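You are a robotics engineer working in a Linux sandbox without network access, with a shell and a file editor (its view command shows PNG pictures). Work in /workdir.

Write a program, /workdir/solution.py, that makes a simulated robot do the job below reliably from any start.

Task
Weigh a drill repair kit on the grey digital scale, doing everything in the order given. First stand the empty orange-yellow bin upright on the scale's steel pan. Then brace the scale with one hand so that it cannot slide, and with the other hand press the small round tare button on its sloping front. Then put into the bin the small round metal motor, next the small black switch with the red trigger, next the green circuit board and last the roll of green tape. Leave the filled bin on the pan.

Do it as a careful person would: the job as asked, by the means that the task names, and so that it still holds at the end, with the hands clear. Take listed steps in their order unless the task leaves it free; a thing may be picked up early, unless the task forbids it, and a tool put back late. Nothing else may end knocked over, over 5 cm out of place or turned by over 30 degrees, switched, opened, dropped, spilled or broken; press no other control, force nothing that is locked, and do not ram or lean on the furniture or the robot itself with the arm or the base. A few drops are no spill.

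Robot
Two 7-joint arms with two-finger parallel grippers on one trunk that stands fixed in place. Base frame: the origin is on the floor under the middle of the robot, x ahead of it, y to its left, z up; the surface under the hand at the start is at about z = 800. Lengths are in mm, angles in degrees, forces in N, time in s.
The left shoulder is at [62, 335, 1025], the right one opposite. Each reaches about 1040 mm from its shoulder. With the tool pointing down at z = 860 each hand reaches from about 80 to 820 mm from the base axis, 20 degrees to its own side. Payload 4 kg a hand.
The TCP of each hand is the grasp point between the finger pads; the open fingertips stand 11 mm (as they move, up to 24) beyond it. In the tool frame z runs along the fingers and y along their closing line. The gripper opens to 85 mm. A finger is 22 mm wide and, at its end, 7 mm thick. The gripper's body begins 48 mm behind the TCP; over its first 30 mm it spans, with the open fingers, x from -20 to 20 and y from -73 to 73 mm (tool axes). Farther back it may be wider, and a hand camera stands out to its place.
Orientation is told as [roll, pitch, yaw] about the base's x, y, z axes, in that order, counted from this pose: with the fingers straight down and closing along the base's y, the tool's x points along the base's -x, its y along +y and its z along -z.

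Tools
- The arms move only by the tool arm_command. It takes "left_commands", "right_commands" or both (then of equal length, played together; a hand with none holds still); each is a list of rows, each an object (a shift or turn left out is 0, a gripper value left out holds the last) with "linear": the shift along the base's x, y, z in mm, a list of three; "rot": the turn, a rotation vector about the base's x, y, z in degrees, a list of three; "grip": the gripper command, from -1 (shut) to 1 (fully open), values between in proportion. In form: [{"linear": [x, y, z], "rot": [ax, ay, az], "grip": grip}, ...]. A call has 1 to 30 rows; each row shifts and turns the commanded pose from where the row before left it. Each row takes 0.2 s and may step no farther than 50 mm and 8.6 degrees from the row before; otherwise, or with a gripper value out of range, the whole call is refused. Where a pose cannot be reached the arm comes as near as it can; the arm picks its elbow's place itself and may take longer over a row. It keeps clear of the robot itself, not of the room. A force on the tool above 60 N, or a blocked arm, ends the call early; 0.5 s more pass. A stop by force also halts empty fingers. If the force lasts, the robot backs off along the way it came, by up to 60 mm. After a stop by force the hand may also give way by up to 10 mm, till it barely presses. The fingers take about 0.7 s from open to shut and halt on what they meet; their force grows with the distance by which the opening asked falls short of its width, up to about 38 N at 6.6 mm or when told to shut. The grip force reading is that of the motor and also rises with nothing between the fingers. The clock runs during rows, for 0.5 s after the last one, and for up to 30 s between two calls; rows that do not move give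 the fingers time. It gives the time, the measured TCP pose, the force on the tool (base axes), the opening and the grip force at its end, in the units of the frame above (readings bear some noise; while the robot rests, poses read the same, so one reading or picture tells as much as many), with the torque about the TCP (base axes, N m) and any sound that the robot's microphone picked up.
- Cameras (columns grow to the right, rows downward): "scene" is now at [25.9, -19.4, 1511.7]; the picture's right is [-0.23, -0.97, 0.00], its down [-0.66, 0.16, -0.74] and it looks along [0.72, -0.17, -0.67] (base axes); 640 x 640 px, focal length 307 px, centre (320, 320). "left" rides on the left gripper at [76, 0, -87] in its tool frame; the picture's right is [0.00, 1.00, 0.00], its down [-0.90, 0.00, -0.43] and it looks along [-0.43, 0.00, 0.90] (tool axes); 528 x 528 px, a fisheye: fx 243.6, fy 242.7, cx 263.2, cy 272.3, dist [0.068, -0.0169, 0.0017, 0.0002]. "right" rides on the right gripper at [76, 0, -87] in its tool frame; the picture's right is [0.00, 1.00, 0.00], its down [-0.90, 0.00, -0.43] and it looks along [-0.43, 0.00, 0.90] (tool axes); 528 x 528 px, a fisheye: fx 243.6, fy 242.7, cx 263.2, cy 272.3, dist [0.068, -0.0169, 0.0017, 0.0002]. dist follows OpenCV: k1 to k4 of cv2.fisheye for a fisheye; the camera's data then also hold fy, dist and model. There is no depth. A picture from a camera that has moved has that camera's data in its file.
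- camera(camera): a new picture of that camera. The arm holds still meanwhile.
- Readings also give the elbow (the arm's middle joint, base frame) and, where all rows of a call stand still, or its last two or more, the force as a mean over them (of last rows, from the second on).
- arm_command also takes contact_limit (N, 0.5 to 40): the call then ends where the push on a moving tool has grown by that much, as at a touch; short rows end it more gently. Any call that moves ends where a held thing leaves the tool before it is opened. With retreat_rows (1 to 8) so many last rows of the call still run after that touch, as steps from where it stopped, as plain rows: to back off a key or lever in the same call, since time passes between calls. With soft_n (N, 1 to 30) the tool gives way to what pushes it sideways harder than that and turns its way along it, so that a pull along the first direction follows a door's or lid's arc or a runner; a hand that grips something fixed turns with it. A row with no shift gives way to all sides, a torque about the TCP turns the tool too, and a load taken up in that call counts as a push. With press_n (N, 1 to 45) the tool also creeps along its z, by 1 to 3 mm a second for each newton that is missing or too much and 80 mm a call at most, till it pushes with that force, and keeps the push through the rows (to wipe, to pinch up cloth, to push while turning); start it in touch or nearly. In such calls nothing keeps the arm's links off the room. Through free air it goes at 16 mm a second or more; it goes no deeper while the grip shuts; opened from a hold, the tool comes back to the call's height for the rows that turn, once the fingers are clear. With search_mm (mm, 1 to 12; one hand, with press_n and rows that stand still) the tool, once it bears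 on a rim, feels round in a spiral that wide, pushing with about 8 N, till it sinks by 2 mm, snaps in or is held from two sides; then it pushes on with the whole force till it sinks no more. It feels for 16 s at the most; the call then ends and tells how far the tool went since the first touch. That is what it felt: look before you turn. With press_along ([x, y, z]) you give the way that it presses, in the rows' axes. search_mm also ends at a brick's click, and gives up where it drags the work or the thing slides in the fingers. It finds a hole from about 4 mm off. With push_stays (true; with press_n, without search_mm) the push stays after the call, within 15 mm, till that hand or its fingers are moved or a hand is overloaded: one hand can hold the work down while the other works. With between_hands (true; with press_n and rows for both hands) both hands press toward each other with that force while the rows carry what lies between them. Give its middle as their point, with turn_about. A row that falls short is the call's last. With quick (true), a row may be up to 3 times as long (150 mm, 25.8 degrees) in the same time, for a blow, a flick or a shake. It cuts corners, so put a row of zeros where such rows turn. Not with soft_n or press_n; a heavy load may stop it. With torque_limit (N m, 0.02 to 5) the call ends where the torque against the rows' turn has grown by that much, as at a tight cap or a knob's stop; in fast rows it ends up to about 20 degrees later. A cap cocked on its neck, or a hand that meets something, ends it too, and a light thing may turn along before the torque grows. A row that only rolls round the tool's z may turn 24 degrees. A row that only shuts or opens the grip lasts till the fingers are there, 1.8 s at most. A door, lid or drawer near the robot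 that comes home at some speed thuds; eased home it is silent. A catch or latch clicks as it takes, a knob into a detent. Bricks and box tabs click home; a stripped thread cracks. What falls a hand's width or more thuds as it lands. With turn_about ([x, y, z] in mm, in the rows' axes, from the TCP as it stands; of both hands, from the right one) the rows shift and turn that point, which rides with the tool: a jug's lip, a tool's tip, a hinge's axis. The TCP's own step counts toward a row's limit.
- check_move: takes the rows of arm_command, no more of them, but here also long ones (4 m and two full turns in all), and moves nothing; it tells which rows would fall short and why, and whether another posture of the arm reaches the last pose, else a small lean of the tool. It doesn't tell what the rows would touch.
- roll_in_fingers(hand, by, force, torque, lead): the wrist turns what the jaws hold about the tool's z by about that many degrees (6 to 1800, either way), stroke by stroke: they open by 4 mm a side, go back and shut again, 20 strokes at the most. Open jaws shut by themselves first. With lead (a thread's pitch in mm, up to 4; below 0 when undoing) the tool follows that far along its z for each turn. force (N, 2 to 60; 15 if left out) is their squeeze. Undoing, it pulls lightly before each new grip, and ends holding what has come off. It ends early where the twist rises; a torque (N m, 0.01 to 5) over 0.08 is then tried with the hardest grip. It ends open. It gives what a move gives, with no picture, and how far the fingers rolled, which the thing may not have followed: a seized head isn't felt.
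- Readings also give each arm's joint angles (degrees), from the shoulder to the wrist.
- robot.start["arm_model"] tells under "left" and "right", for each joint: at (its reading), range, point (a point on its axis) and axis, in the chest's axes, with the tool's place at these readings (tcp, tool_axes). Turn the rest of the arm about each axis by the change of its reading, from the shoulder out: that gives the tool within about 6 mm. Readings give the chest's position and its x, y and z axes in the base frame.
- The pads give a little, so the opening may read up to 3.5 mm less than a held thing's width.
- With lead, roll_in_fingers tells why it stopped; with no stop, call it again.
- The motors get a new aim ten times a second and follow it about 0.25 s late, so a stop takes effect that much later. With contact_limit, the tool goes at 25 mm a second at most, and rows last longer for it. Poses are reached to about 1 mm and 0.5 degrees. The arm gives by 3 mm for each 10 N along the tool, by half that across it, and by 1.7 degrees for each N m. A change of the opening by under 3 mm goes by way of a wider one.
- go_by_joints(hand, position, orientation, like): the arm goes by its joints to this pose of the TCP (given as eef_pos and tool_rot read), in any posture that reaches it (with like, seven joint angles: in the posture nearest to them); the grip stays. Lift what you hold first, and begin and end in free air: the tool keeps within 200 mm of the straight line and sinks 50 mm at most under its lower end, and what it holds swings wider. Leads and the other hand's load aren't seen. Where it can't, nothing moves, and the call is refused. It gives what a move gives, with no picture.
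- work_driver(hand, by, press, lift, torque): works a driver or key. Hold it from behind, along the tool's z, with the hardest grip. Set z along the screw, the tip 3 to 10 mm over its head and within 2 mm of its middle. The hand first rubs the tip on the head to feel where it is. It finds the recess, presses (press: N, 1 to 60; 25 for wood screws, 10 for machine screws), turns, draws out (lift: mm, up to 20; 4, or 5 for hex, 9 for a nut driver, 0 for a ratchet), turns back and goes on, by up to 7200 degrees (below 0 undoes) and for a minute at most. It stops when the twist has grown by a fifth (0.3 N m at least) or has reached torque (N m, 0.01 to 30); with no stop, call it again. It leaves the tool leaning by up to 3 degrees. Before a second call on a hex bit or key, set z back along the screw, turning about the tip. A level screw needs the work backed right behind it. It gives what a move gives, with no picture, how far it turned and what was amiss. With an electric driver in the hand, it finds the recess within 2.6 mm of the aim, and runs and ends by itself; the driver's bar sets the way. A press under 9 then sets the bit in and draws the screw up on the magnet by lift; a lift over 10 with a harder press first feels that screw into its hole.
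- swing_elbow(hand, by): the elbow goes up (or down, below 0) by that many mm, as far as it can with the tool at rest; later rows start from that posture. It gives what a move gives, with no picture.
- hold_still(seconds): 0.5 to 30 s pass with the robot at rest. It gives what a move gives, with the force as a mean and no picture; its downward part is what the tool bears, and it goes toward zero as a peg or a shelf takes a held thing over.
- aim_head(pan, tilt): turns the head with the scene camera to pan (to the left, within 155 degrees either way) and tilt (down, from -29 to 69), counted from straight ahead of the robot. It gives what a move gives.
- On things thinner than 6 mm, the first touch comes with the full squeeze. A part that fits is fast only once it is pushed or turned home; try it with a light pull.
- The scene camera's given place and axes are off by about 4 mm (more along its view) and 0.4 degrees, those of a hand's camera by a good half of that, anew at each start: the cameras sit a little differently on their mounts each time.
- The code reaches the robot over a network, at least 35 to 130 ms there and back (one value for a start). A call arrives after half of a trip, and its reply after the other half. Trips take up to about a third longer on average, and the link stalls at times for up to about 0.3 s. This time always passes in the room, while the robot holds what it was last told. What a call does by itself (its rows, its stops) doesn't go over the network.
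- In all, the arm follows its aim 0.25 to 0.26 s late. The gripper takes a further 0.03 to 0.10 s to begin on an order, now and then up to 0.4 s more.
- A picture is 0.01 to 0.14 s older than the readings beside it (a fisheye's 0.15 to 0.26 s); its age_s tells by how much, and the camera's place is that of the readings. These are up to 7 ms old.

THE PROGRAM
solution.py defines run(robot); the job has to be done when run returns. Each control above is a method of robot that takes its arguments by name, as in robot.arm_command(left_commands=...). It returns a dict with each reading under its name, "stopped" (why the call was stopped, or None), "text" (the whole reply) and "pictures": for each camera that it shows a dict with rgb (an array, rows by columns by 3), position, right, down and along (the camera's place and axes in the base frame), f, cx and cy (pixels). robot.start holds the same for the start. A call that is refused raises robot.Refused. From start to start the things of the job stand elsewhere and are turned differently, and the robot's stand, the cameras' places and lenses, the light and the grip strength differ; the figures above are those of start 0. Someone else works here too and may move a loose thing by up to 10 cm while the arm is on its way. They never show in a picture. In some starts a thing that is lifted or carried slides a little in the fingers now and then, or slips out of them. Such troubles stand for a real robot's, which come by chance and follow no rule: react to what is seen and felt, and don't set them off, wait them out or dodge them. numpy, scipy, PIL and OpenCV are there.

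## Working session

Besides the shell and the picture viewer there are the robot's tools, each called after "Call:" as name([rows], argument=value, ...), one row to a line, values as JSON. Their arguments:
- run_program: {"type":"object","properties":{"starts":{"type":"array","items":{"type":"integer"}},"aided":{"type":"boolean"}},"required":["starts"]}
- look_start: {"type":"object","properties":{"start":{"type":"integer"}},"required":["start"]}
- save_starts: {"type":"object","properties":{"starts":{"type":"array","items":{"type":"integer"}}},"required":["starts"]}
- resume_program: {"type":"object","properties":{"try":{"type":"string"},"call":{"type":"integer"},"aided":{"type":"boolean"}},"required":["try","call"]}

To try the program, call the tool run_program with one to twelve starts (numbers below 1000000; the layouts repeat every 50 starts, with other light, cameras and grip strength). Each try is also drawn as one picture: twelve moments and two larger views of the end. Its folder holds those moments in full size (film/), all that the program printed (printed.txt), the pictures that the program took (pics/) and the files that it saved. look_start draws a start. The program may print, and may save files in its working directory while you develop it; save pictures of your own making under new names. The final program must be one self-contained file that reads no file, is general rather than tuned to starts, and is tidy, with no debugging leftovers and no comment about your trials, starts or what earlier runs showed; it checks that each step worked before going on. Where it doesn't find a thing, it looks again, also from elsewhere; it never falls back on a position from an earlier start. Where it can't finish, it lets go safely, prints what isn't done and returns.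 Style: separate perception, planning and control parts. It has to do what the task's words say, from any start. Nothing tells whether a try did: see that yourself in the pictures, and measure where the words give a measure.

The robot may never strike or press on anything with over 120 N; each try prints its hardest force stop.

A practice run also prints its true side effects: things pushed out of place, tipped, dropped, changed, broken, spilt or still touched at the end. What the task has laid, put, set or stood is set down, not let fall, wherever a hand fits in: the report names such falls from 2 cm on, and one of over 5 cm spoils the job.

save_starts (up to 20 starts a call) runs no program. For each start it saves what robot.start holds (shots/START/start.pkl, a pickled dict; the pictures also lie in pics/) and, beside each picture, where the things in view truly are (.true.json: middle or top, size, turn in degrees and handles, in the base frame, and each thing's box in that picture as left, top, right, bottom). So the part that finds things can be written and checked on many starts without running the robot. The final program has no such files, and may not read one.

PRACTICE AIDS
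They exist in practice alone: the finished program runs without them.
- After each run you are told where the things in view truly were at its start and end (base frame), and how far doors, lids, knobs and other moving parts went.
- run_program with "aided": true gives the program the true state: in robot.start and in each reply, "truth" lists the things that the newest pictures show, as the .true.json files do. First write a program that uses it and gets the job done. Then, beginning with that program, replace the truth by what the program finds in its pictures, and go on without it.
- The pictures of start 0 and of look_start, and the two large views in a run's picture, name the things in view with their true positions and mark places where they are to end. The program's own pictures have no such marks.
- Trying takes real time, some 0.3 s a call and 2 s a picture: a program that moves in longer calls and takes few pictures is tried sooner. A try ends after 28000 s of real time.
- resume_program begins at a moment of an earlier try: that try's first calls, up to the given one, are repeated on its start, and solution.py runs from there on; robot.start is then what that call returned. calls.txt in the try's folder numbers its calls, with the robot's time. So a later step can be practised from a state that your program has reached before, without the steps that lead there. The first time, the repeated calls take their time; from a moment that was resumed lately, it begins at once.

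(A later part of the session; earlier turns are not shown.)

```bash
cd /workdir; cat dev/p1_see.py
```

```text
# =====================================================================================
# Perception: each thing is drawn as the camera would see it and compared with the picture
# =====================================================================================

# Rough colours of the materials, which only serve to draw the edges that are expected between them.
COLOURS = {"bench": (110, 110, 110), "orange": (240, 150, 30), "green": (50, 150, 70), "red": (210, 40, 40),
           "gold": (210, 180, 110), "dark": (35, 35, 35), "plate": (170, 170, 170), "fins": (170, 170, 170),
           "hole": (50, 50, 50), "metal": (190, 190, 190), "steel": (70, 70, 70), "iron": (60, 60, 60),
           "shine": (170, 170, 170), "paint": (170, 170, 170), "shade": (150, 150, 150), "pan": (250, 250, 250)}
MATERIALS = list(COLOURS)
TELLING = {"orange", "green", "red", "gold"}

# Scores of a match: enough for most things, for small round grey ones, for the scale, and beyond doubt.
FOUND, GREY_FOUND, SCALE_FOUND, SURE = 0.42, 0.52, 0.33, 0.58
# The share of that score which will do for a fallen thing, as it may lean on something.
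LENIENT = 0.78


def ramp(value, start, end):
    return np.clip((value - start) / (end - start), 0.0, 1.0).astype(np.float32)


def blurred(image, sigma):
    return cv2.GaussianBlur(image, (0, 0), sigma)


class Picture:
    """One picture with its camera, and the pixels of it that neither the lens's rim nor the robot hides."""

    def __init__(self, data, robot_balls):
        self.rgb, self.eye = np.ascontiguousarray(data["rgb"], np.uint8), np.array(data["position"], float)
        self.axes = np.array([data["right"], data["down"], data["along"]], float)
        self.focal, self.centre = np.array([data["f"], data.get("fy", data["f"])]), np.array([data["cx"], data["cy"]])
        self.dist, self.only_changes = data.get("dist"), False
        self.clear = np.full(self.rgb.shape[:2], 255, np.uint8)
        if self.dist is not None:
            rows, columns = np.indices(self.clear.shape)
            self.clear[np.hypot(columns - self.centre[0], rows - self.centre[1]) > 1.13 * self.focal[0]] = 0
        self.hide(robot_balls)

    def hide(self, balls):
        """Marks what lies behind these balls as unseen."""
        ranges = np.linalg.norm(balls[:, :3] - self.eye, axis=1)
        ahead = (balls[:, :3] - self.eye) @ self.axes[2] > 0.3 * ranges
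        for pixel, radius in zip(self.project(balls[ahead, :3]), (self.focal[0] * (balls[:, 3] + 1.5) / ranges)[ahead]):
            cv2.circle(self.clear, pixel.round().astype(int).tolist(), int(radius + 1), 0, -1)
        self.clear = cv2.morphologyEx(self.clear, cv2.MORPH_OPEN, np.ones((11, 11), np.uint8))

    def changes_since(self, earlier):
        """This picture of the head camera with all hidden that looked the same in an earlier one."""
        pixels = np.dstack(np.indices(self.clear.shape)[::-1])
        pixels = earlier.project(self.point_at(pixels)).astype(np.float32)
        before, seen = (cv2.remap(image, pixels, None, cv2.INTER_LINEAR) for image in (earlier.rgb, earlier.clear))
        ratio = np.log((blurred(self.rgb.astype(np.float32), 1.5) + 30) / (blurred(before.astype(np.float32), 1.5) + 30))
        changed = blurred(np.abs(ratio - np.median(ratio, axis=(0, 1))).max(axis=2), 2.0) > 0.1
        changed &= cv2.erode(seen & self.clear, np.ones((15, 15), np.uint8)) > 0
        changes = copy.copy(self)
        changes.clear, changes.only_changes = self.clear * cv2.dilate(changed.astype(np.uint8), np.ones((19, 19), np.uint8)), True
        return changes

    def point_at(self, pixels):
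        """Points a metre ahead of the head camera that are seen at these pixels."""
        return self.eye + 1000 * (self.axes[2] + (pixels - self.centre) / self.focal @ self.axes[:2])

    def project(self, points):
        seen = (points - self.eye) @ self.axes.T
        off_axis = np.hypot(seen[..., 0], seen[..., 1]) + 1e-9
        angle = np.arctan2(off_axis, seen[..., 2])
        if self.dist is None:
            spread = np.tan(np.minimum(angle, 1.5))
        else:
            spread = angle * np.polyval([*self.dist[::-1], 1.0], angle ** 2)
        return seen[..., :2] * (spread / off_axis)[..., None] * self.focal + self.centre

    def cast(self, points, height):
        """Where the lines of sight through the points meet a level plane."""
        sight = np.asarray(points) - self.eye
        return self.eye + sight * (height - self.eye[2]) / np.minimum(sight[..., 2:], -1.0)

    def faces(self, point):
        """Whether a point lies well within the camera's field and is looked down on."""
        sight = unit(point - self.eye)
        return sight @ self.axes[2] > 0.45 and sight[2] < -0.4

    def shows(self, thing):
        """Whether the greater part of a thing would be in view."""
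        pixels = self.project(thing.to_base(footprint(thing.shape)[:, :3] + thing.shape.face * UP))
        return cv2.remap(self.clear, pixels[None].astype(np.float32), None, cv2.INTER_NEAREST).mean() > 0.6 * 255

    def pixel_size(self, point):
        return np.linalg.norm(point - self.eye) / self.focal[0]

    def from_above(self, middle, half, grain):
        """The picture laid flat on the level plane through `middle` (rows along x), and how far each cell is seen."""
        steps = grain * np.arange(-int(half / grain), int(half / grain) + 1)
        points = middle + np.stack(np.broadcast_arrays(steps[:, None], steps, 0.0), axis=-1)
        pixels = self.project(points).astype(np.float32)
        coarser = grain / self.pixel_size(middle)
        rgb = cv2.remap(blurred(self.rgb, 0.4 * coarser) if coarser > 1.3 else self.rgb, pixels, None, cv2.INTER_LINEAR)
        return rgb.astype(np.float32), cv2.remap(self.clear, pixels, None, cv2.INTER_NEAREST).astype(np.float32) / 255

    def bench_colour(self, middle, half):
        """The usual grey around a place, which gives the picture's brightness and colour cast there."""
        rgb, seen = self.from_above(middle, half, half / 30)
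        greys = rgb[(seen > 0) & (np.ptp(rgb, axis=2) < 0.4 * rgb.max(axis=2))]
        if len(greys) < 50:
            return np.full(3, 110.0, np.float32)
        order = np.argsort(greys.sum(axis=1))
        return greys[order[len(order) // 2:3 * len(order) // 4]].mean(axis=0)


def edge_field(rgb, softness):
    """Edges as two maps, the cosine and sine of twice their direction, and their steepness."""
    shades = blurred(np.log(rgb + 40.0), softness)
    dx, dy = (cv2.Sobel(shades, cv2.CV_32F, *order, scale=softness / 8) for order in ((1, 0), (0, 1)))
    xx, yy, xy = (dx * dx).mean(axis=2), (dy * dy).mean(axis=2), (dx * dy).mean(axis=2)
    power = xx + yy
    return np.dstack([xx - yy, 2 * xy]) / (0.5 * power + blurred(power, 2.5 * softness) + 0.012 ** 2)[..., None], np.sqrt(power)


def material_maps(rgb, bench, steepness, softness):
    """For each material, how much each cell looks like it, from 0 to 1."""
    red, green, blue = np.moveaxis(rgb * (bench.mean() / bench) ** 0.7, 2, 0)
    light, floor = (red + green + blue) / (3 * bench.mean()), 0.25 * bench.mean()
    maps = {"green": ramp((green - np.maximum(red, blue)) / (green + floor), 0.03, 0.15),
            "red": ramp((red - green - 2 * np.maximum(green - blue, 0)) / (red + floor), 0.1, 0.3),
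            "gold": ramp((np.minimum(red, green) - blue) / (red + floor), 0.06, 0.18) * ramp(red / (green + 1), 0.75, 0.95)}
    warmth = (np.minimum(red, 2 * green) - blue) / (red + floor) * (1 + ramp(rgb[..., 1], 170, 230))
    maps["orange"] = ramp(warmth, 0.25, 0.45) * (1 - maps["red"]) * ramp(red / (green + 1), 0.85, 0.95)
    grey = 1 - np.maximum.reduce([maps["green"], maps["red"], maps["orange"]])
    busy = ramp(blurred(steepness, 2.5 * softness), 0.012, 0.04)
    unlike_bench = np.maximum(busy, ramp(np.abs(np.log(light + 0.01)), 0.15, 0.5))
    maps.update(dark=grey * ramp(light, 0.9, 0.6), plate=grey * ramp(light, 0.5, 0.9), fins=grey * unlike_bench,
                hole=1 - maps["green"], metal=grey * unlike_bench, steel=unlike_bench, shine=ramp(light, 0.7, 1.3),
                iron=grey * ramp(rgb.mean(axis=2) / (blurred(rgb.mean(axis=2), 4 * softness + 2) + 1), 1.15, 0.85))
    maps["bench"] = np.maximum(grey * ramp(light, 0.35, 0.6) * ramp(steepness, 0.06, 0.02), maps["orange"])
    return maps


def draw(picture, thing, half, grain, middle):
    """The thing as it would look in the flat view about `middle`: a map of materials and one of colours."""
    count = int(half / grain)
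    labels = np.zeros((2 * count + 1, 2 * count + 1), np.uint8)
    colours = np.full(labels.shape + (3,), COLOURS["bench"], np.uint8)
    for block in thing.shape.looks:
        cells = (picture.cast(thing.to_base(np.vstack(block.rings())), middle[2]) - middle)[:, 1::-1] / grain + count
        cells = np.clip(16 * cells, -1e6, 1e6).round().astype(np.int32)
        faces = [(cells, block.side)] + ([] if block.form == "roller" else [(cells[len(cells) // 2:], block.top)])
        for corners, material in faces:
            hull = cv2.convexHull(corners)
            cv2.fillConvexPoly(labels, hull, MATERIALS.index(material), cv2.LINE_8, 4)
            cv2.fillConvexPoly(colours, hull, COLOURS[material], cv2.LINE_8, 4)
    return labels, colours.astype(np.float32)


def peaks_of(values):
    """The cells of a map that stand out from their surroundings, the highest first."""
    peaks = np.argwhere(values == cv2.dilate(values, np.ones((9, 9), np.uint8)))
    return peaks[np.argsort(-values[tuple(peaks.T)])]


def matches(picture, guess, reach, turns, grain, bench):
    """The best few fits of a shape within `reach` of a guess, turned from it by one of `turns`, with their scores."""
    shape = guess.shape
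    middle = guess.at + shape.face * UP
    outline = picture.cast(guess.to_base(np.vstack([ring for block in shape.looks for ring in block.rings()])), middle[2])
    softness = max(0.8, 0.6 * picture.pixel_size(middle) / grain)
    margin = int(2 * softness + 5 / grain) + 1
    half = min(np.linalg.norm(outline - middle, axis=1).max(), 330.0) + (margin + 2) * grain
    count = int(reach / grain)
    rgb, seen = picture.from_above(middle, (int(half / grain) + count + 0.5) * grain, grain)
    edges, steepness = edge_field(rgb, softness)
    maps = material_maps(rgb, bench, steepness, softness)
    if shape is BIN:
        maps["bench"] = 1 - maps["orange"]
        edges = edge_field(np.dstack([200 * maps["orange"]] * 3), softness)[0] / 2 + edges / 2
    elif shape is SCALE:
        maps, seen = {}, seen * (blurred(maps["orange"], 2) < 0.1)
    seen = cv2.erode(seen, np.ones((3, 3), np.uint8))

    def mean_over(weights, values, doubt):
        total = float(weights.sum())
        return (cv2.matchTemplate(*values, cv2.TM_CCORR) + 0.1 * total * doubt) / (
            cv2.matchTemplate(seen, weights, cv2.TM_CCORR) + 0.1 * total)

    scores = []
    for turn in turns:
        labels, colours = draw(picture, Thing(shape, guess.at, guess.yaw + turn), half, grain, middle)
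        lines = edge_field(colours, softness)[0]
        terms = {"edges": mean_over(np.linalg.norm(lines, axis=2), (edges * seen[..., None], lines), 0.0)}
        body = (labels > 0).astype(np.uint8)
        around = cv2.dilate(body, np.ones((2 * margin + 1,) * 2, np.uint8)) - cv2.dilate(body, np.ones((3, 3), np.uint8))
        for index in np.unique(labels):
            if MATERIALS[index] in maps:
                region = ((labels == index) if index else around).astype(np.float32)
                terms[MATERIALS[index]] = mean_over(region, (maps[MATERIALS[index]] * seen, region), 0.2)
        logs = [np.log(np.maximum(term, 0.02)) for term in terms.values()]
        scores.append(np.exp((logs[0] + np.mean(logs[1:] or logs, axis=0)) / 2))
    best, turn = np.max(scores, axis=0), np.take(turns, np.argmax(scores, axis=0))
    return [Thing(shape, guess.at + [grain * (i - count), grain * (j - count), 0.0], guess.yaw + turn[i, j], float(best[i, j]))
            for i, j in peaks_of(best)[:5]]


def fit(picture, guess, reach, bench, swing=180.0):
    """Matches a shape near a guess, turned by up to `swing` either way: coarsely and, if that is promising, finely."""
    size = size_of(guess.shape)
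    fine = max(size / 90, 0.6 * picture.pixel_size(guess.at), 0.8)
    coarse = max(fine, size / 30, min(size / 12, 2.5))
    swing = min(swing, guess.shape.period / 2)
    step = min(np.degrees(2.8 * coarse / size), swing)
    turns = np.linspace(-swing, swing, 2 * int(np.ceil(swing / step)) + 1) if swing else [0.0]
    found = matches(picture, guess, reach, turns, coarse, bench)[0]
    for grain, share in ((coarse, 0.33), (fine, 0.11)):
        if found.score > 0.25:
            found = matches(picture, found, 3.5 * grain, np.unique(step * share * np.arange(-2, 3)), grain, bench)[0]
    return found


def telling_colours(shape):
    return TELLING & {block.top for block in shape.looks}


def coloured_places(picture, shape, middle, radius, bench):
    """Guesses within `radius` of a point on a level surface: where the shape's colours meet, the best first."""
    size, colours = size_of(shape), telling_colours(shape)
    grain = max(3.0, size / 12)
    rgb, seen = picture.from_above(middle + 0.7 * shape.face * UP, radius + size, grain)
    maps = material_maps(rgb, bench, np.zeros_like(seen), 1.0)
    presence = np.prod([blurred(maps[name] * seen, 0.5 * size / grain) for name in colours], axis=0) ** (1 / len(colours))
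    if shape is not BIN:
        presence -= blurred(presence, size / grain)
    shifts = [grain * (peak - len(presence) // 2) for peak in peaks_of(presence)[:200] if presence[tuple(peak)] > 0.01]
    return [Thing(shape, middle + [*shift, 0.0], 0.0) for shift in shifts if np.hypot(*shift) < radius]


def outlined_places(picture, shape, middle, radius, bench):
    """Guesses for a shape without a telling colour: its matches all over the surface, the best first."""
    reach = max(0.14 * (picture.eye[2] - middle[2] - shape.face), 20.0)
    steps = 2 * reach * np.arange(-np.ceil(radius / reach / 2), np.ceil(radius / reach / 2) + 1)
    turns = [0.0] if shape.period <= 90 else np.arange(0.0, shape.period, 30.0)
    tiles = [middle + [x, y, 0.0] for x, y in itertools.product(steps, steps) if np.hypot(x, y) < radius + reach / 2]
    found = [thing for tile in tiles if picture.faces(tile) for thing in
             matches(picture, Thing(shape, tile, 0.0), reach + 3, turns, max(2.5, picture.pixel_size(tile)), bench)]
    return sorted(found, key=lambda thing: -thing.score)


def covers(thing, point, margin=0.0):
    """Whether a point lies over or under a thing, give or take a margin."""
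    return any(beside(np.asarray(point)[None], prism)[0][0] < margin for prism in thing.prisms())


def may_rest(picture, guess, scale, others):
    """Whether a thing could be seen resting at this place on the pan or the bench, where nothing like it is known."""
    colours = telling_colours(guess.shape)
    alike = [thing for thing in others if not colours or colours & telling_colours(thing.shape)]
    if not picture.shows(guess) or any(covers(thing, guess.at, 6.0) for thing in alike if thing.on_bench() == guess.on_bench()):
        return False
    if not guess.on_bench():
        return bool(np.all(np.abs(scale.to_own(guess.at)[:2]) < PAN_HALF + 40))
    sight = [picture.cast(guess.at + 15 * UP, TABLE + height) for height in (15, 50, PAN_HEIGHT)]
    return guess.at[0] > 150 and scale.to_own(guess.at)[0] < 330 and not any(covers(scale, point) for point in sight)


def best_of(things, share=1.0):
    """The best of the matches that reach this share of the score that is enough, or None."""
    return max((thing for thing in things if thing and thing.score > (GREY_FOUND if thing.shape is MOTOR else share * FOUND)),
               key=lambda thing: thing.score, default=None)


def find(picture, shapes, middle, radius, scale, others, share=1.0):
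    """The thing within `radius` of a point on a level surface, resting in one of these shapes; or None."""
    bench, found = picture.bench_colour(middle, max(radius, 200.0)), []
    for shape in shapes:
        guesses = (coloured_places if telling_colours(shape) else outlined_places)(picture, shape, middle, radius, bench)
        for guess in itertools.islice((guess for guess in guesses if may_rest(picture, guess, scale, others)), 4):
            seen = fit(picture, guess, 0.8 * size_of(shape) + 8, bench)
            if may_rest(picture, seen, scale, others):
                found.append(seen)
                if seen.score > SURE:
                    return seen
    return best_of(found, share)


def find_in_place(picture, before):
    """The best match of a thing close to where it was."""
    seen = fit(picture, before, 18.0, picture.bench_colour(before.at, 200.0), 45.0 if is_round(before.shape) else 20.0)
    return turned_least(seen, before)


def find_again(picture, before, shapes, scale, others, share=1.0):
    """A thing that was seen before: at its place, or else not far from it; or None."""
    seen = best_of([find_in_place(picture, before)], share)
    rival = None if seen and seen.score > SURE else find(picture, shapes, before.at, 140.0, scale, others, share)
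    return turned_least(rival, before) if rival and not (seen and seen.score > 0.92 * rival.score) else seen


def turned_least(seen, before):
    """Of the turns in which a thing looks the same, the one nearest to what it had before."""
    if seen.shape is not before.shape:
        return seen
    period = seen.shape.period
    turn = 0.0 if is_round(seen.shape) else (seen.yaw - before.yaw + period / 2) % period - period / 2
    return Thing(seen.shape, seen.at, before.yaw + turn, seen.score)


def distance_between(one, another):
    """How far a thing's outline has moved between two sightings."""
    if one.shape is not another.shape:
        return np.inf
    return np.linalg.norm(one.at - another.at) + np.radians(abs(wrap(one.yaw - another.yaw))) * size_of(one.shape) / 2


def stands_still(picture, thing):
    """Whether a thing is still at its place, as far as a view of a part of it tells."""
    seen = find_in_place(picture, thing)
    return seen.score > 0.45 and distance_between(thing, seen) < 7


def find_newcomer(picture, bin_, contents):
    """The middle of a patch on the bin's floor that is neither bin nor part of its known contents; or None."""
    grain, middle = 2.0, bin_.at + 12 * UP
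    rgb, seen = picture.from_above(middle, 124.0, grain)
    strange = seen * (1 - material_maps(rgb, picture.bench_colour(bin_.at, 200.0), np.zeros_like(seen), 1.0)["orange"]) > 0.5
    cells = middle + grain * np.dstack([*np.indices(seen.shape) - len(seen) // 2, np.zeros_like(seen)])
    for height in (middle[2], bin_.at[2] + BIN_HEIGHT):
        strange &= np.all(np.abs(bin_.to_own(picture.cast(cells, height))[..., :2]) < BIN_HALF - 6, axis=-1)
    for thing in contents:
        known = draw(picture, thing, 124.0, grain, middle)[0]
        strange &= cv2.dilate(known, np.ones((7, 7), np.uint8)) == 0
    strange = cv2.morphologyEx(strange.astype(np.uint8), cv2.MORPH_OPEN, np.ones((5, 5), np.uint8))
    _, patches, sizes, _ = cv2.connectedComponentsWithStats(strange)
    areas = grain ** 2 * sizes[1:, cv2.CC_STAT_AREA]
    return cells[patches == 1 + areas.argmax()].mean(axis=0) - 9 * UP if areas.max(initial=0) > 450 else None


def lit_digits(picture):
    """Patches of bright, greenish writing on a dark ground, each as its pixels; the clearest first."""
    rgb = picture.rgb.astype(np.float32)
    ground = cv2.morphologyEx(rgb[..., 1], cv2.MORPH_OPEN, np.ones((7, 7), np.uint8))
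    greenish = blurred(rgb[..., 1] - (rgb[..., 0] + rgb[..., 2]) / 2, 1.5)
    lit = ((rgb[..., 1] > 1.8 * ground + 45) & (greenish > 5) & (picture.clear > 0)).astype(np.uint8)
    count, patches = cv2.connectedComponents(cv2.dilate(lit, np.ones((3, 7), np.uint8)))
    patches = [np.argwhere((patches == i) & (lit > 0)) for i in range(1, count)]
    return [patch[:, ::-1] for patch in sorted(patches, key=lambda patch: -greenish[tuple(patch.T)].sum()) if len(patch) > 8]


def find_scale(picture):
    """The scale, sought under each lit display that the head camera's picture shows; or None."""
    displays = []
    for patch in lit_digits(picture):
        display = picture.cast(picture.point_at(patch.mean(axis=0)), TABLE + DIGITS[2])
        displays += [display] if 550 < np.hypot(*display[:2]) < 1400 else []
    found = []
    for display, yaw in itertools.product(displays[:3], range(-60, 61, 20)):
        guess = Thing(SCALE, display - turned(DIGITS, yaw), yaw)
        found += matches(picture, guess, 60.0, (-7, 0, 7), 7.0, picture.bench_colour(guess.at, 300.0))
    return find_scale_again(picture, max(found, key=lambda thing: thing.score), 20.0) if found else None


def find_scale_again(picture, before, reach):
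    seen = fit(picture, before, reach, picture.bench_colour(before.at, 300.0), 5.0 + reach / 8)
    return seen if seen.score > SCALE_FOUND else None


def find_button(picture, scale):
    """How far the tare button is from where the scale's pose puts it; or None."""
    guess = Thing(KEY, scale.to_base([*BUTTON[:2], 0.0]), scale.yaw)
    seen = fit(picture, guess, 22.0, picture.bench_colour(guess.at, 200.0), 0.0)
    return seen.at - guess.at if seen.score > GREY_FOUND else None


def display_width(picture, scale):
    """The width of the writing on the scale's display, or None if it is not seen."""
    ends = picture.project(scale.to_base(DIGITS + np.outer([1, -1], [0.0, 50.0, 0.0])))
    along = ends[1] - ends[0]
    lit = [patch for patch in lit_digits(picture) if np.linalg.norm(patch.mean(axis=0) - ends.mean(axis=0)) < 0.5 * np.linalg.norm(along)]
    return 100.0 * np.ptp(np.vstack(lit) @ along) / (along @ along) if lit else None
```

```bash
cd /workdir; cat dev/p2_plan.py
```

```text
# =====================================================================================
# Planning: reach, clearance, grips, places and paths
# =====================================================================================

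BARRED = 1e4
TILTS = (0, 10, 20, 27, 34, 41, 48, 55, -10, -20)
HOVER = 90.0
RELEASE_PLAY = 10.0
RELAY_GAIN = 16.0

# A way to hold a thing: the grip, the hand's heading in the thing's frame, its tilt and the opening to arrive with.
Hold = namedtuple("Hold", "hand grip turn tilt opening cost")


def home(hand):
    """Where a hand waits: out of the scene camera's view of the bench and looking down on it."""
    return ToolPose(np.array([330.0, 370.0 * SIDE[hand], 1200.0]), -15.0 * SIDE[hand], 15.0)


def other(hand):
    return HANDS[1 - HANDS.index(hand)]


def raised(pose, by):
    return pose._replace(at=pose.at + by * UP)


def above(value, limit):
    return np.maximum(value - limit, 0.0)


def posture(hand, pose):
    """Joint angles with the elbow up, and the places of elbow and wrist."""
    axes = tool_axes(pose.heading, pose.tilt)
    wrist = pose.at - HAND_LENGTH * axes[..., 2]
    arm = wrist - shoulder(hand)
    span = np.clip(np.linalg.norm(arm, axis=-1, keepdims=True), UPPER_ARM - FOREARM + 1, UPPER_ARM + FOREARM - 0.1)
    hinge = unit(np.cross(UP, arm))
    along = (UPPER_ARM ** 2 - FOREARM ** 2 + span ** 2) / (2 * span)
    upper = unit(arm) * along + np.cross(unit(arm), hinge) * np.sqrt(UPPER_ARM ** 2 - along ** 2)
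    fore, fingers = unit(arm - upper), axes[..., 2]
    bend = unit(np.cross(fore, fingers))

    def angle(start, end, about):
        return np.degrees(np.arctan2(np.sum(np.cross(start, end) * about, -1), np.sum(start * end, -1)))

    side = SIDE[hand]
    joints = [-side * np.degrees(np.arctan2(arm[..., 1], arm[..., 0])), angle(UP, unit(upper), hinge),
              0.0 * span[..., 0], angle(unit(upper), fore, hinge), side * angle(hinge, bend, fore),
              angle(fore, fingers, bend), side * angle(bend, -axes[..., 1], fingers)]
    return np.stack(joints, axis=-1), shoulder(hand) + upper, wrist


def strain(hand, pose):
    """How awkward a pose is; BARRED where the arm cannot reach it, swings out beside the bench or meets the other."""
    joints, _, wrist = posture(hand, pose)
    span = np.linalg.norm(wrist - shoulder(hand), axis=-1)
    twist, bend, roll = np.abs(joints[..., 4]), joints[..., 5], np.abs(joints[..., 6])
    outward = SIDE[hand] * wrist[..., 1] - np.maximum(SIDE[hand] * pose.at[..., 1], 335.0)
    apart = np.linalg.norm((wrist - home(other(hand)).at)[..., :2], axis=-1)
    cost = ((above(span, 700) / 18) ** 2 + (above(300, span) / 30) ** 2 + (above(twist, 50) / 30) ** 2
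            + (above(30, bend) / 12) ** 2 + (above(bend, 100) / 8) ** 2 + (above(roll, 90) / 45) ** 2
            + (above(outward, 40) / 40) ** 2 + (above(np.abs(joints[..., 0]), 40) / 15) ** 2 + (above(260, apart) / 20) ** 2)
    barred = (span > 731) | (span < 256) | (twist > 125) | (bend > 113) | (roll > 166) | (outward > 110) | (apart < 180)
    return cost + BARRED * barred


def strain_with_hover(hand, pose):
    return np.maximum(strain(hand, pose), strain(hand, raised(pose, HOVER)))


def placed(balls, pose):
    """Balls of the tool frame in the base frame, for one pose or an array of them."""
    axes = tool_axes(pose.heading, pose.tilt)
    centres = np.asarray(pose.at)[..., None, :] + balls[:, :3] @ np.swapaxes(axes, -1, -2)
    return np.concatenate([centres, np.broadcast_to(balls[:, 3:], centres.shape[:-1] + (1,))], axis=-1)


def beside(balls, prism):
    """How far the balls' centres are from a prism's outline (below 0 inside it), and its top's height next to them."""
    x, y, yaw, half_x, half_y, radius, rise, top = (prism[..., i, None] for i in range(8))
    dx, dy, cos, sin = balls[..., 0] - x, balls[..., 1] - y, np.cos(np.radians(yaw)), np.sin(np.radians(yaw))
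    along = dx * cos + dy * sin
    u, v = np.abs(along) - (half_x - radius), np.abs(dy * cos - dx * sin) - (half_y - radius)
    flat = np.sqrt(np.maximum(u, 0) ** 2 + np.maximum(v, 0) ** 2) + np.minimum(np.maximum(u, v), 0) - radius
    return flat, (top + rise * np.clip(along - half_x, -2 * half_x, 0) if np.any(rise) else top)


def gap(balls, prism):
    """Least distance between a set of balls and a prism, which is taken to reach down to the floor."""
    flat, top = beside(balls, prism)
    over = balls[..., 2] - top
    distance = np.sqrt(np.maximum(flat, 0) ** 2 + np.maximum(over, 0) ** 2) + np.minimum(np.maximum(flat, over), 0)
    return np.min(distance - balls[..., 3], axis=-1)


def least_gap(balls, prisms):
    """Least distance from each set of balls to any of the prisms; beyond 30 mm it is not told apart."""
    flat = balls.reshape(-1, balls.shape[-2], 4)
    low, high = flat.min(axis=0), flat.max(axis=0)
    sweep = np.column_stack([(low + high)[:, :2] / 2, low[:, 2], low[:, 3]])
    spread = np.linalg.norm((high - low)[:, :2], axis=1) / 2
    least = np.full(balls.shape[:-2], 30.0)
    for prism in prisms:
        away, top = beside(sweep, prism)[0] - spread, prism[7]
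        near = np.maximum(away, sweep[:, 2] - top) - sweep[:, 3] < 30
        if near.any():
            least = np.minimum(least, gap(balls[..., near, :], prism))
    return least


def crowding(clearance):
    """Cost of passing something with so little room."""
    return (above(12.0, clearance) / 4) ** 2 + 2.5 * above(6.0, clearance) + 10 * above(1.0, clearance)


def footprint(shape):
    """The foot of a shape as balls without radius, in its own frame."""
    bulk = shape.bulk[0]
    ring, middle = bulk.rings()[0], np.array([bulk.x, bulk.y, 0.0])
    if bulk.form != "drum":
        ring = np.vstack([np.linspace(a, b, 6, endpoint=False) for a, b in zip(ring, np.roll(ring, 1, 0))])
    points = np.vstack([ring, (ring[::3] + middle) / 2, middle])
    return np.column_stack([points, np.zeros(len(points))])


def grip_pose(grip, turn, tilt, at, yaw):
    """The tool's pose that holds a thing standing at `at`, turned by `yaw`."""
    lean = np.radians(tilt)[..., None]
    tip_height = grip.tips + 11.0 * np.abs(np.sin(lean))
    ahead = np.maximum(grip.z - tip_height, 0) * np.tan(lean) - tip_reach(grip.width) * np.sin(lean)
    own = [grip.x, grip.y, 0.0] + (tip_height + tip_reach(grip.width) * np.cos(lean)) * UP + ahead * level(turn)
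    return ToolPose(at + turned(own, yaw), np.add(yaw, turn), tilt)


def holding(hold, thing):
    return grip_pose(hold.grip, hold.turn, hold.tilt, thing.at, thing.yaw)


def load_balls(hold, shape):
    """The foot of a held thing as balls in the tool frame."""
    pose, foot = grip_pose(hold.grip, hold.turn, hold.tilt, np.zeros(3), 0.0), footprint(shape)
    return np.column_stack([(foot[:, :3] - pose.at) @ tool_axes(pose.heading, pose.tilt), foot[:, 3]])


def back_of_bench(scale, things):
    """Prisms for what stands tall: the scale's mast, and whatever lies behind the things and beside the scale."""
    depth = max([20.0] + [scale.to_own(thing.to_base(footprint(thing.shape)[:, :3]))[:, 0].max() + 25
                          for thing in things if thing.on_bench()])
    return scale.prisms(MAST + [Block(depth + 200, -730, 200, 500, 0, 320), Block(400, 0, 200, 900, 0, 900)])


def plan_scale_view(scale):
    """A hand and its pose for a close look at the scale."""
    views = [(hand, ToolPose(scale.to_base([-back, 0.0, 260.0]), scale.yaw + turn, 35.0), back / 200 + abs(turn) / 30)
             for hand in HANDS for back in (200.0, 260.0, 320.0) for turn in (-30.0, 0.0, 30.0)]
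    return min(views, key=lambda view: strain(*view[:2]) + view[2])[:2]


def plan_bin_view(hand, bin_, heading, tilt):
    """A pose, much like the given one, from which the hand's camera sees the bin beyond the fingers."""
    views = [ToolPose(bin_.at + 145 * UP + (nearer - 50 - 1.8 * tilt) * level(heading + turn), heading + turn, tilt)
             for nearer in (0.0, -30.0, 30.0, -60.0, 60.0, 100.0) for turn in (0.0, -25.0, 25.0)]
    return min(views, key=lambda view: above(strain(hand, view), 4.0))


def possible_holds(thing, obstacles):
    """The ways to pick a thing up; of the turns about a round thing only the best is kept."""
    holds = []
    for grip in thing.shape.grips:
        around = obstacles
        if thing.shape is BIN:
            across = bin_walls(BIN_HEIGHT - 6, BIN_WALL)
            around = np.vstack([obstacles, thing.prisms(across[:2] if grip.heading == 0 else across[2:])])
        turns = np.arange(0.0, 360.0, 15.0) if grip.heading is None else np.array([0.0, 180.0]) + grip.heading
        turn, tilt = np.meshgrid(turns, TILTS)
        pose = grip_pose(grip, turn, tilt, thing.at, thing.yaw)
        openings = [min(grip.width + play, FULL_OPENING) for play in (24.0, 13.0)]
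        room = np.array([1.5 * i + crowding(least_gap(placed(hand_balls(opening), pose), around))
                         for i, opening in enumerate(openings)])
        shallow = (grip.tips - thing.shape.grips[0].tips) / 3
        for hand in HANDS:
            cost = room.min(axis=0) + strain_with_hover(hand, pose) + (tilt / 22) ** 2 + (tilt < 0) + shallow
            usable = cost < BARRED
            if grip.heading is None:
                usable &= np.arange(len(turns)) == cost.argmin(axis=1)[:, None]
            holds += [Hold(hand, grip, turn[i], tilt[i], openings[room.argmin(axis=0)[i]], cost[i])
                      for i in zip(*np.nonzero(usable))]
    return sorted(holds, key=lambda hold: hold.cost)


def pan_margin(scale, at, yaw):
    """How far the corners of the bin, at one place or at many, stay inside the pan's edge."""
    corners = np.asarray(at)[..., None, :] + turned(BIN.bulk[0].rings()[0], np.asarray(yaw)[..., None])
    return (PAN_HALF - np.abs(scale.to_own(corners)[..., :2])).min(axis=(-1, -2))


def pan_places(scale):
    """Places for the bin wholly on the pan, each with the cost of filling it there."""
    yaws = np.concatenate([np.arange(-25.0, 26.0, 5.0) + 90, [-4.0, 0.0, 4.0]])
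    x, y, yaw = (a.ravel() for a in np.meshgrid([0.0, -12.0, -24.0, -32.0], [-24.0, -12.0, 0.0, 12.0, 24.0], yaws))
    at, yaw = scale.to_base(np.column_stack([x, y, np.full(len(x), PAN_HEIGHT)])), yaw + scale.yaw
    margin = pan_margin(scale, at, yaw)
    filling = np.min([strain_with_hover(hand, ToolPose(at + 30 * UP + 15 * level(yaw + way), yaw + way, tilt))
                      + (tilt / 11) ** 2 for hand in HANDS for way in (-90, 90) for tilt in range(0, 50, 4)], axis=0)
    cost = filling + (np.hypot(x, y) / 25) ** 2 + (above(20.0, margin) / 6) ** 2
    keep = margin > 6
    return np.tile(at[keep], (2, 1)), np.concatenate([yaw[keep], yaw[keep] + 180]), np.tile(cost[keep], 2)


def plan_bin(bin_, holds, scale):
    """The hold and the place on the pan that suit each other best, or None. A bin on the pan is turned little."""
    at, yaw, place_cost = pan_places(scale)
    if not bin_.on_bench():
        place_cost = place_cost + (wrap(yaw - bin_.yaw) / 15) ** 2
    best, best_cost = None, BARRED
    for hold in holds:
        if hold.cost + place_cost.min() > best_cost:
            break
        off_middle = abs(hold.grip.x if hold.grip.heading == 0 else hold.grip.y)
        pose = grip_pose(hold.grip, hold.turn, hold.tilt, at, yaw)
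        cost = hold.cost + (off_middle / 25) ** 2 + place_cost + strain_with_hover(hold.hand, pose)
        if cost.min() < best_cost:
            cost = cost + crowding(least_gap(placed(hand_balls(30.0), pose), scale.prisms(MAST)) - 10)
            i = cost.argmin()
            if cost[i] < best_cost:
                best, best_cost = (hold, Thing(BIN, at[i], yaw[i])), cost[i]
    return best


def bin_reach(holds, bin_):
    """Headings of the hand over the bin, and the cost of each hold with each of them."""
    headings = bin_.yaw + np.arange(0.0, 360.0, 22.5)
    askew = 1.5 * (np.arange(len(headings)) % 4 != 0)
    return headings, np.reshape([hold.cost + askew + strain_with_hover(hold.hand, grip_pose(
        hold.grip, hold.turn, hold.tilt, bin_.at, headings - hold.turn)) for hold in holds], (-1, len(headings)))


def plan_relay(part, holds, bin_, scale, obstacles):
    """For a part that no hold takes to the bin well: a hold and a better place on the bench; or None."""
    best, best_cost = None, bin_reach(holds, bin_)[1].min(initial=BARRED) - RELAY_GAIN
    start, front = np.array([*part.at[:2], TABLE]), scale.to_base([-290.0, 0.0, 0.0])
    for share, turn in itertools.product((0.0, 0.25, 0.5, 0.75, 1.0), np.arange(0.0, 360.0, 30.0)):
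        place = Thing(part.shape, start + share * (front - start), part.yaw + turn)
        for hold in holds[:40:3]:
            cost = hold.cost + share + strain_with_hover(hold.hand, holding(hold, place))
            if cost < best_cost:
                balls = np.vstack([hand_balls(hold.opening), load_balls(hold, part.shape)])
                cost += crowding(least_gap(placed(balls, holding(hold, place)), obstacles) - 8)
                if cost < best_cost:
                    cost += bin_reach(possible_holds(place, obstacles), bin_)[1].min(initial=BARRED)
                    if cost < best_cost:
                        best, best_cost = (hold, place), cost
                    break
    return best


class Spots:
    """The ways to set one part down in the bin, with the room that the part and the hand then take."""

    def __init__(self, shape, holds, bin_, obstacles):
        bulk = shape.bulk[0]
        spare = BIN_HALF - BIN_WALL - min(bulk.half_x, bulk.half_y) - 4.5
        x, y = np.meshgrid(*(np.linspace(-half, half, int(half / 2.8) + 1) for half in spare))
        grid = bin_.to_base(np.column_stack([x.ravel(), y.ravel(), np.full(x.size, BIN_WALL)]))
        ways, costs = [], []
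        for hold, yaw in self.promising(holds, bin_):
            at = grid - turned([bulk.x, bulk.y, 0.0], yaw)
            pose = grip_pose(hold.grip, hold.turn, hold.tilt, at, yaw)
            balls = np.vstack([hand_balls(hold.grip.width + RELEASE_PLAY), load_balls(hold, shape)])
            clearance = least_gap(placed(balls, pose).astype(np.float32), obstacles.astype(np.float32))
            ways.append((hold, balls, at, yaw))
            costs.append(hold.cost + strain_with_hover(hold.hand, pose) + crowding(clearance))
        self.choices, self.cost, room = [], [], []
        costs = np.reshape(costs, (len(ways), len(grid)))
        for place, ranking in enumerate(np.argsort(costs, axis=0)[:3].T):
            for way in ranking[costs[ranking, place] < min(costs.min(initial=BARRED) + 20, BARRED)]:
                hold, balls, at, yaw = ways[way]
                self.choices.append((hold, Thing(shape, at[place], yaw)))
                self.cost.append(costs[way, place])
                room.append(placed(balls, holding(*self.choices[-1])))
        self.cost, self.room = np.array(self.cost), np.array(room, np.float32)
        self.bodies = np.array([thing.prisms()[0] for _, thing in self.choices], np.float32)

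    @staticmethod
    def promising(holds, bin_):
        """Pairs of a hold and the part's turn in the bin: for each heading of the hand, the best few."""
        headings, costs = bin_reach(holds, bin_)
        rank = np.argsort(np.argsort(costs, axis=0), axis=0)
        order = np.argsort((costs + 0.8 * rank).ravel())[:30]
        return [(holds[i], headings[j] - holds[i].turn) for i, j in zip(*np.unravel_index(order, costs.shape))
                if costs[i, j] < BARRED]


def plan_packing(spots, bin_):
    """One choice for each part, in their order, so that each hand clears the parts laid before."""
    known = {}

    def clash(part, rival, choice):
        if (part, rival, choice) not in known:
            clearance = (gap(spots[part].room, spots[rival].bodies[choice]) if rival < part
                         else gap(spots[rival].room[choice], spots[part].bodies))
            known[part, rival, choice] = crowding(clearance)
        return known[part, rival, choice]

    corners = bin_.to_base(BIN.bulk[0].rings()[0] * 0.6)[:, :2]
    parts, best, best_cost = range(len(spots)), None, np.inf
    for seeds in itertools.permutations(corners, len(spots)):
        chosen = [int(np.argmin(s.cost + np.linalg.norm(s.bodies[:, :2] - seed, axis=1))) for s, seed in zip(spots, seeds)]
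        for _, part in itertools.product(range(5), parts):
            chosen[part] = int(np.argmin(spots[part].cost + sum(clash(part, r, chosen[r]) for r in parts if r != part)))
        cost = sum(spots[p].cost[chosen[p]] + sum(clash(p, r, chosen[r])[chosen[p]] for r in range(p)) for p in parts)
        if cost < best_cost:
            best, best_cost = chosen, cost
    return [s.choices[i] for s, i in zip(spots, best)]


def touch_pose(point, direction, heading, tilt):
    """The pose in which the shut fingertips, coming along `direction`, meet a surface at `point`."""
    axes = tool_axes(heading, tilt)
    lean = direction @ axes
    corner = np.clip(lean[:2] / 0.35, -1, 1) * [9.0, 5.5]
    depth = np.abs(lean[:2]) @ ([11.0, 7.0] - np.abs(corner))
    return ToolPose(point - axes @ [*corner, tip_reach(0.0)] - depth * direction, heading, tilt)


def arm_balls(hand, pose):
    """The shut hand and the forearm as balls in the base frame."""
    _, elbow, wrist = posture(hand, pose)
    forearm = np.column_stack([np.linspace(wrist, elbow, 6), np.full(6, 50.0)])
    return np.vstack([placed(hand_balls(0.0), pose), forearm])


def plan_tare(scale, obstacles):
    """The bracing hand with its pose on the housing, and the other hand's pose on the button; or None."""
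    axis = turned(BUTTON_AXIS, scale.yaw)

    def options(hand, points, wanted, weight):
        found = []
        for point, turn, tilt in itertools.product(points, range(-60, 61, 10), range(0, 64, 7)):
            pose = touch_pose(scale.to_base(point), axis, scale.yaw + turn, tilt)
            fingers = tool_axes(pose.heading, tilt)[:, 2]
            if fingers @ axis > np.cos(np.radians(42)):
                cost = (strain_with_hover(hand, pose) + weight * (1 - fingers @ wanted) + (turn / 40) ** 2
                        + crowding(least_gap(placed(hand_balls(0.0), pose), obstacles) - 6))
                found.append((cost, pose))
        return [option for option in sorted(found, key=lambda option: option[0])[:30] if option[0] < BARRED]

    best, best_cost = None, BARRED
    for hand in HANDS:
        rests = [slope_point(-172.0, y) for y in ((75.0, 110.0) if hand == "left" else (-125.0,))]
        presses = [(cost, pose, arm_balls(other(hand), pose)) for cost, pose in options(other(hand), [BUTTON], axis, 40)]
        for brace_cost, brace in options(hand, rests, -UP, 8):
            balls = arm_balls(hand, brace)[:, None]
            for press_cost, press, others in presses:
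                if brace_cost + press_cost < best_cost:
                    apart = np.linalg.norm(balls[..., :3] - others[:, :3], axis=-1) - balls[..., 3] - others[:, 3]
                    cost = brace_cost + press_cost + (above(60.0, apart.min()) / 12) ** 2
                    if cost < best_cost:
                        best, best_cost = (hand, brace, press), cost
    return best


def plan_path(hand, start, goal, balls, low, tall, keep_low):
    """Poses from start to goal: the wrist swings about the shoulder, over what is low and short of what is tall."""
    ends = []
    for pose in (start, goal):
        arm = posture(hand, pose)[2] - shoulder(hand)
        swing = np.degrees(np.arctan2(arm[1], arm[0]))
        ends.append([swing, np.hypot(*arm[:2]), wrap(pose.heading - swing), pose.tilt, pose.at[2]])
    share = np.linspace(0.0, 1.0, 41)
    swing, radius, turn, tilt, height = (np.array(ends[0]) + share[:, None] * np.subtract(ends[1], ends[0])).T
    if keep_low:
        height[1:-1] = height.min()
    paths = []
    for pull_in in (0.0, 60.0, 120.0, 200.0):
        reach = radius - np.minimum(pull_in * np.sin(np.pi * share), above(radius, 260.0))
        at = shoulder(hand) + reach[:, None] * level(swing) + HAND_LENGTH * tool_axes(swing + turn, tilt)[..., 2]
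        at[:, 2] = height
        room = placed(balls, ToolPose(at, swing + turn, tilt))
        floor = np.full(room.shape[:2], TABLE)
        for prism in low:
            flat, top = beside(room, prism)
            floor = np.where(flat - room[..., 3] < 22, np.maximum(floor, top), floor)
        needed = height + above(floor + 26, room[..., 2] - room[..., 3]).max(axis=1)
        travelled = np.concatenate([[0.0], np.cumsum(np.linalg.norm(np.diff(at[:, :2], axis=0), axis=1))])
        needed = (needed - 1.2 * above(np.abs(travelled[:, None] - travelled), 12.0)).max(axis=1)
        at[:, 2] = np.minimum(np.maximum.accumulate(needed), np.maximum.accumulate(needed[::-1])[::-1])
        clearance = least_gap(placed(balls, ToolPose(at, swing + turn, tilt)), tall)
        paths.append((min(clearance.min(), 25.0, clearance[0] - 3, clearance[-1] - 3), -pull_in, at))
    at = max(paths, key=lambda path: path[:2])[2]
    return [ToolPose(*pose) for pose in zip(at, swing + turn, tilt)] + [goal]
```

```bash
cd /workdir; cat dev/p3_control.py
```

```text
# =====================================================================================
# Control: moves, guarded moves, grips and pushes
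# =====================================================================================

FINGERS_DOWN = np.diag([-1.0, 1.0, -1.0])
ROWS_PER_CALL = 30


class Arms:
    """Both arms, with their newest readings."""

    def __init__(self, robot):
        self.robot, self.reading, self.clicks, self.head = robot, robot.start, 0, None

    def read(self, hand, name):
        return np.array(self.reading[f"{hand}_{name}"], float)

    def axes(self, hand):
        return Rotation.from_euler("xyz", self.read(hand, "tool_rot"), degrees=True).as_matrix() @ FINGERS_DOWN

    def pose(self, hand):
        x, y, z = self.axes(hand).T
        return ToolPose(self.read(hand, "eef_pos"), np.degrees(np.arctan2(y[0], -y[1])), np.degrees(np.arctan2(x[2], -z[2])))

    def opening(self, hand):
        return float(self.read(hand, "opening"))

    def balls(self):
        """The room that the hands and arms take, as balls in the base frame."""
        balls = []
        for hand in HANDS:
            pose = self.pose(hand)
            arm = np.linspace([*posture(hand, pose)[2], 48.0], [*self.read(hand, "elbow"), 50.0], 8)
            balls += [placed(hand_balls(self.opening(hand)), pose), arm, np.linspace(arm[-1], [*shoulder(hand), 75.0], 10)]
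        return np.vstack(balls)

    def is_at(self, hand, pose, within=6.0):
        askew = Rotation.from_matrix(tool_axes(pose.heading, pose.tilt) @ self.axes(hand).T).magnitude()
        return np.linalg.norm(self.read(hand, "eef_pos") - pose.at) < within and np.degrees(askew) < within / 2

    def command(self, hand, rows, **options):
        """Plays the rows; tells whether they ran to their end."""
        for first in range(0, len(rows), ROWS_PER_CALL):
            self.reading = self.robot.arm_command(**{f"{hand}_commands": rows[first:first + ROWS_PER_CALL]}, **options)
            self.clicks += "heard: click" in self.reading["text"]
            if self.reading["stopped"]:
                return False
        return True

    def rows(self, hand, poses, step):
        """Rows through the poses, of `step` mm at most, that ease in and out."""
        places = np.array([self.read(hand, "eef_pos")] + [pose.at for pose in poses])
        turns = Rotation.from_matrix([self.axes(hand)] + [tool_axes(pose.heading, pose.tilt) for pose in poses])
        effort = np.maximum(np.linalg.norm(np.diff(places, axis=0), axis=1) / step,
                            np.degrees((turns[1:] * turns[:-1].inv()).magnitude()) / min(8.0, step / 4.5))
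        effort = np.concatenate([[0.0], np.cumsum(effort + 1e-6)])
        full = int(np.ceil(effort[-1]))
        shares = np.cumsum([0.0, 0.5] + [1.0] * (full - 1) + [0.5]) / full
        marks = np.minimum(shares * effort[-1], effort[-1])
        shifts = np.diff(np.column_stack([np.interp(marks, effort, places[:, i]) for i in range(3)]), axis=0)
        turns = Slerp(effort, turns)(marks)
        return [{"linear": shift.tolist(), "rot": turn.tolist()}
                for shift, turn in zip(shifts, (turns[1:] * turns[:-1].inv()).as_rotvec(degrees=True))]

    def follow(self, hand, poses, step=40.0):
        """Goes through the poses in free air; tells whether the hand got there."""
        return self.command(hand, self.rows(hand, poses, step)) and self.is_at(hand, poses[-1])

    def feel_toward(self, hand, place, force):
        """Goes straight toward a place, slowly; tells whether it met something on the way."""
        way = place - self.read(hand, "eef_pos")
        count = int(np.ceil(np.linalg.norm(way) / 3.5))
        return not self.command(hand, [{"linear": (way / count).tolist()}] * count, contact_limit=force)

    def shift(self, hand, way, step=20.0):
        count = int(np.ceil(np.linalg.norm(way) / step))
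        self.command(hand, [{"linear": (way / count).tolist()}] * count)

    def push(self, hand, direction, force, seconds, keep=False):
        """Pushes along a direction, from a touch, and gives the force felt; with `keep` the push stays on."""
        self.command(hand, [{}] * int(seconds / 0.2), press_n=force, press_along=direction.tolist(), push_stays=keep)
        return self.force_along(hand, direction)

    def force_along(self, hand, direction):
        return -float(self.read(hand, "ft_force") @ direction)

    def set_opening(self, hand, opening):
        self.command(hand, [{"grip": float(np.clip(2 * opening / FULL_OPENING - 1, -1, 1))}])

    def grips(self, hand, width):
        """Whether the shut fingers have something of about this width between them."""
        return abs(self.opening(hand) - width) < min(7.0, 0.65 * width)

    def has_lost_load(self, hand):
        return self.opening(hand) < 1.1 or "left the tool" in (self.reading["stopped"] or "")

    def wait(self, seconds):
        self.reading = self.robot.hold_still(seconds=seconds)

    def picture(self, camera):
        return Picture(self.robot.camera(camera=camera)["pictures"][camera], self.balls())

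    def aim_head(self, pan, tilt):
        if self.head != (pan, tilt):
            self.reading, self.head = self.robot.aim_head(pan=pan, tilt=tilt), (pan, tilt)

    def go_by_joints(self, hand, pose):
        """Goes to a pose in free air and ends with the elbow up; tells whether the arm could."""
        turn = Rotation.from_matrix(tool_axes(pose.heading, pose.tilt) @ FINGERS_DOWN).as_euler("xyz", degrees=True)
        try:
            self.reading = self.robot.go_by_joints(hand=hand, position=pose.at.tolist(), orientation=turn.tolist(),
                                                   like=posture(hand, pose)[0].tolist())
        except self.robot.Refused:
            return False
        return self.is_at(hand, pose)

    def elbow_sag(self, hand):
        return posture(hand, self.pose(hand))[1][2] - self.read(hand, "elbow")[2]

    def raise_elbow(self, hand):
        """Brings back an elbow that has drifted sideways."""
        if self.elbow_sag(hand) > 45:
            self.reading = self.robot.swing_elbow(hand=hand, by=float(self.elbow_sag(hand)))
```

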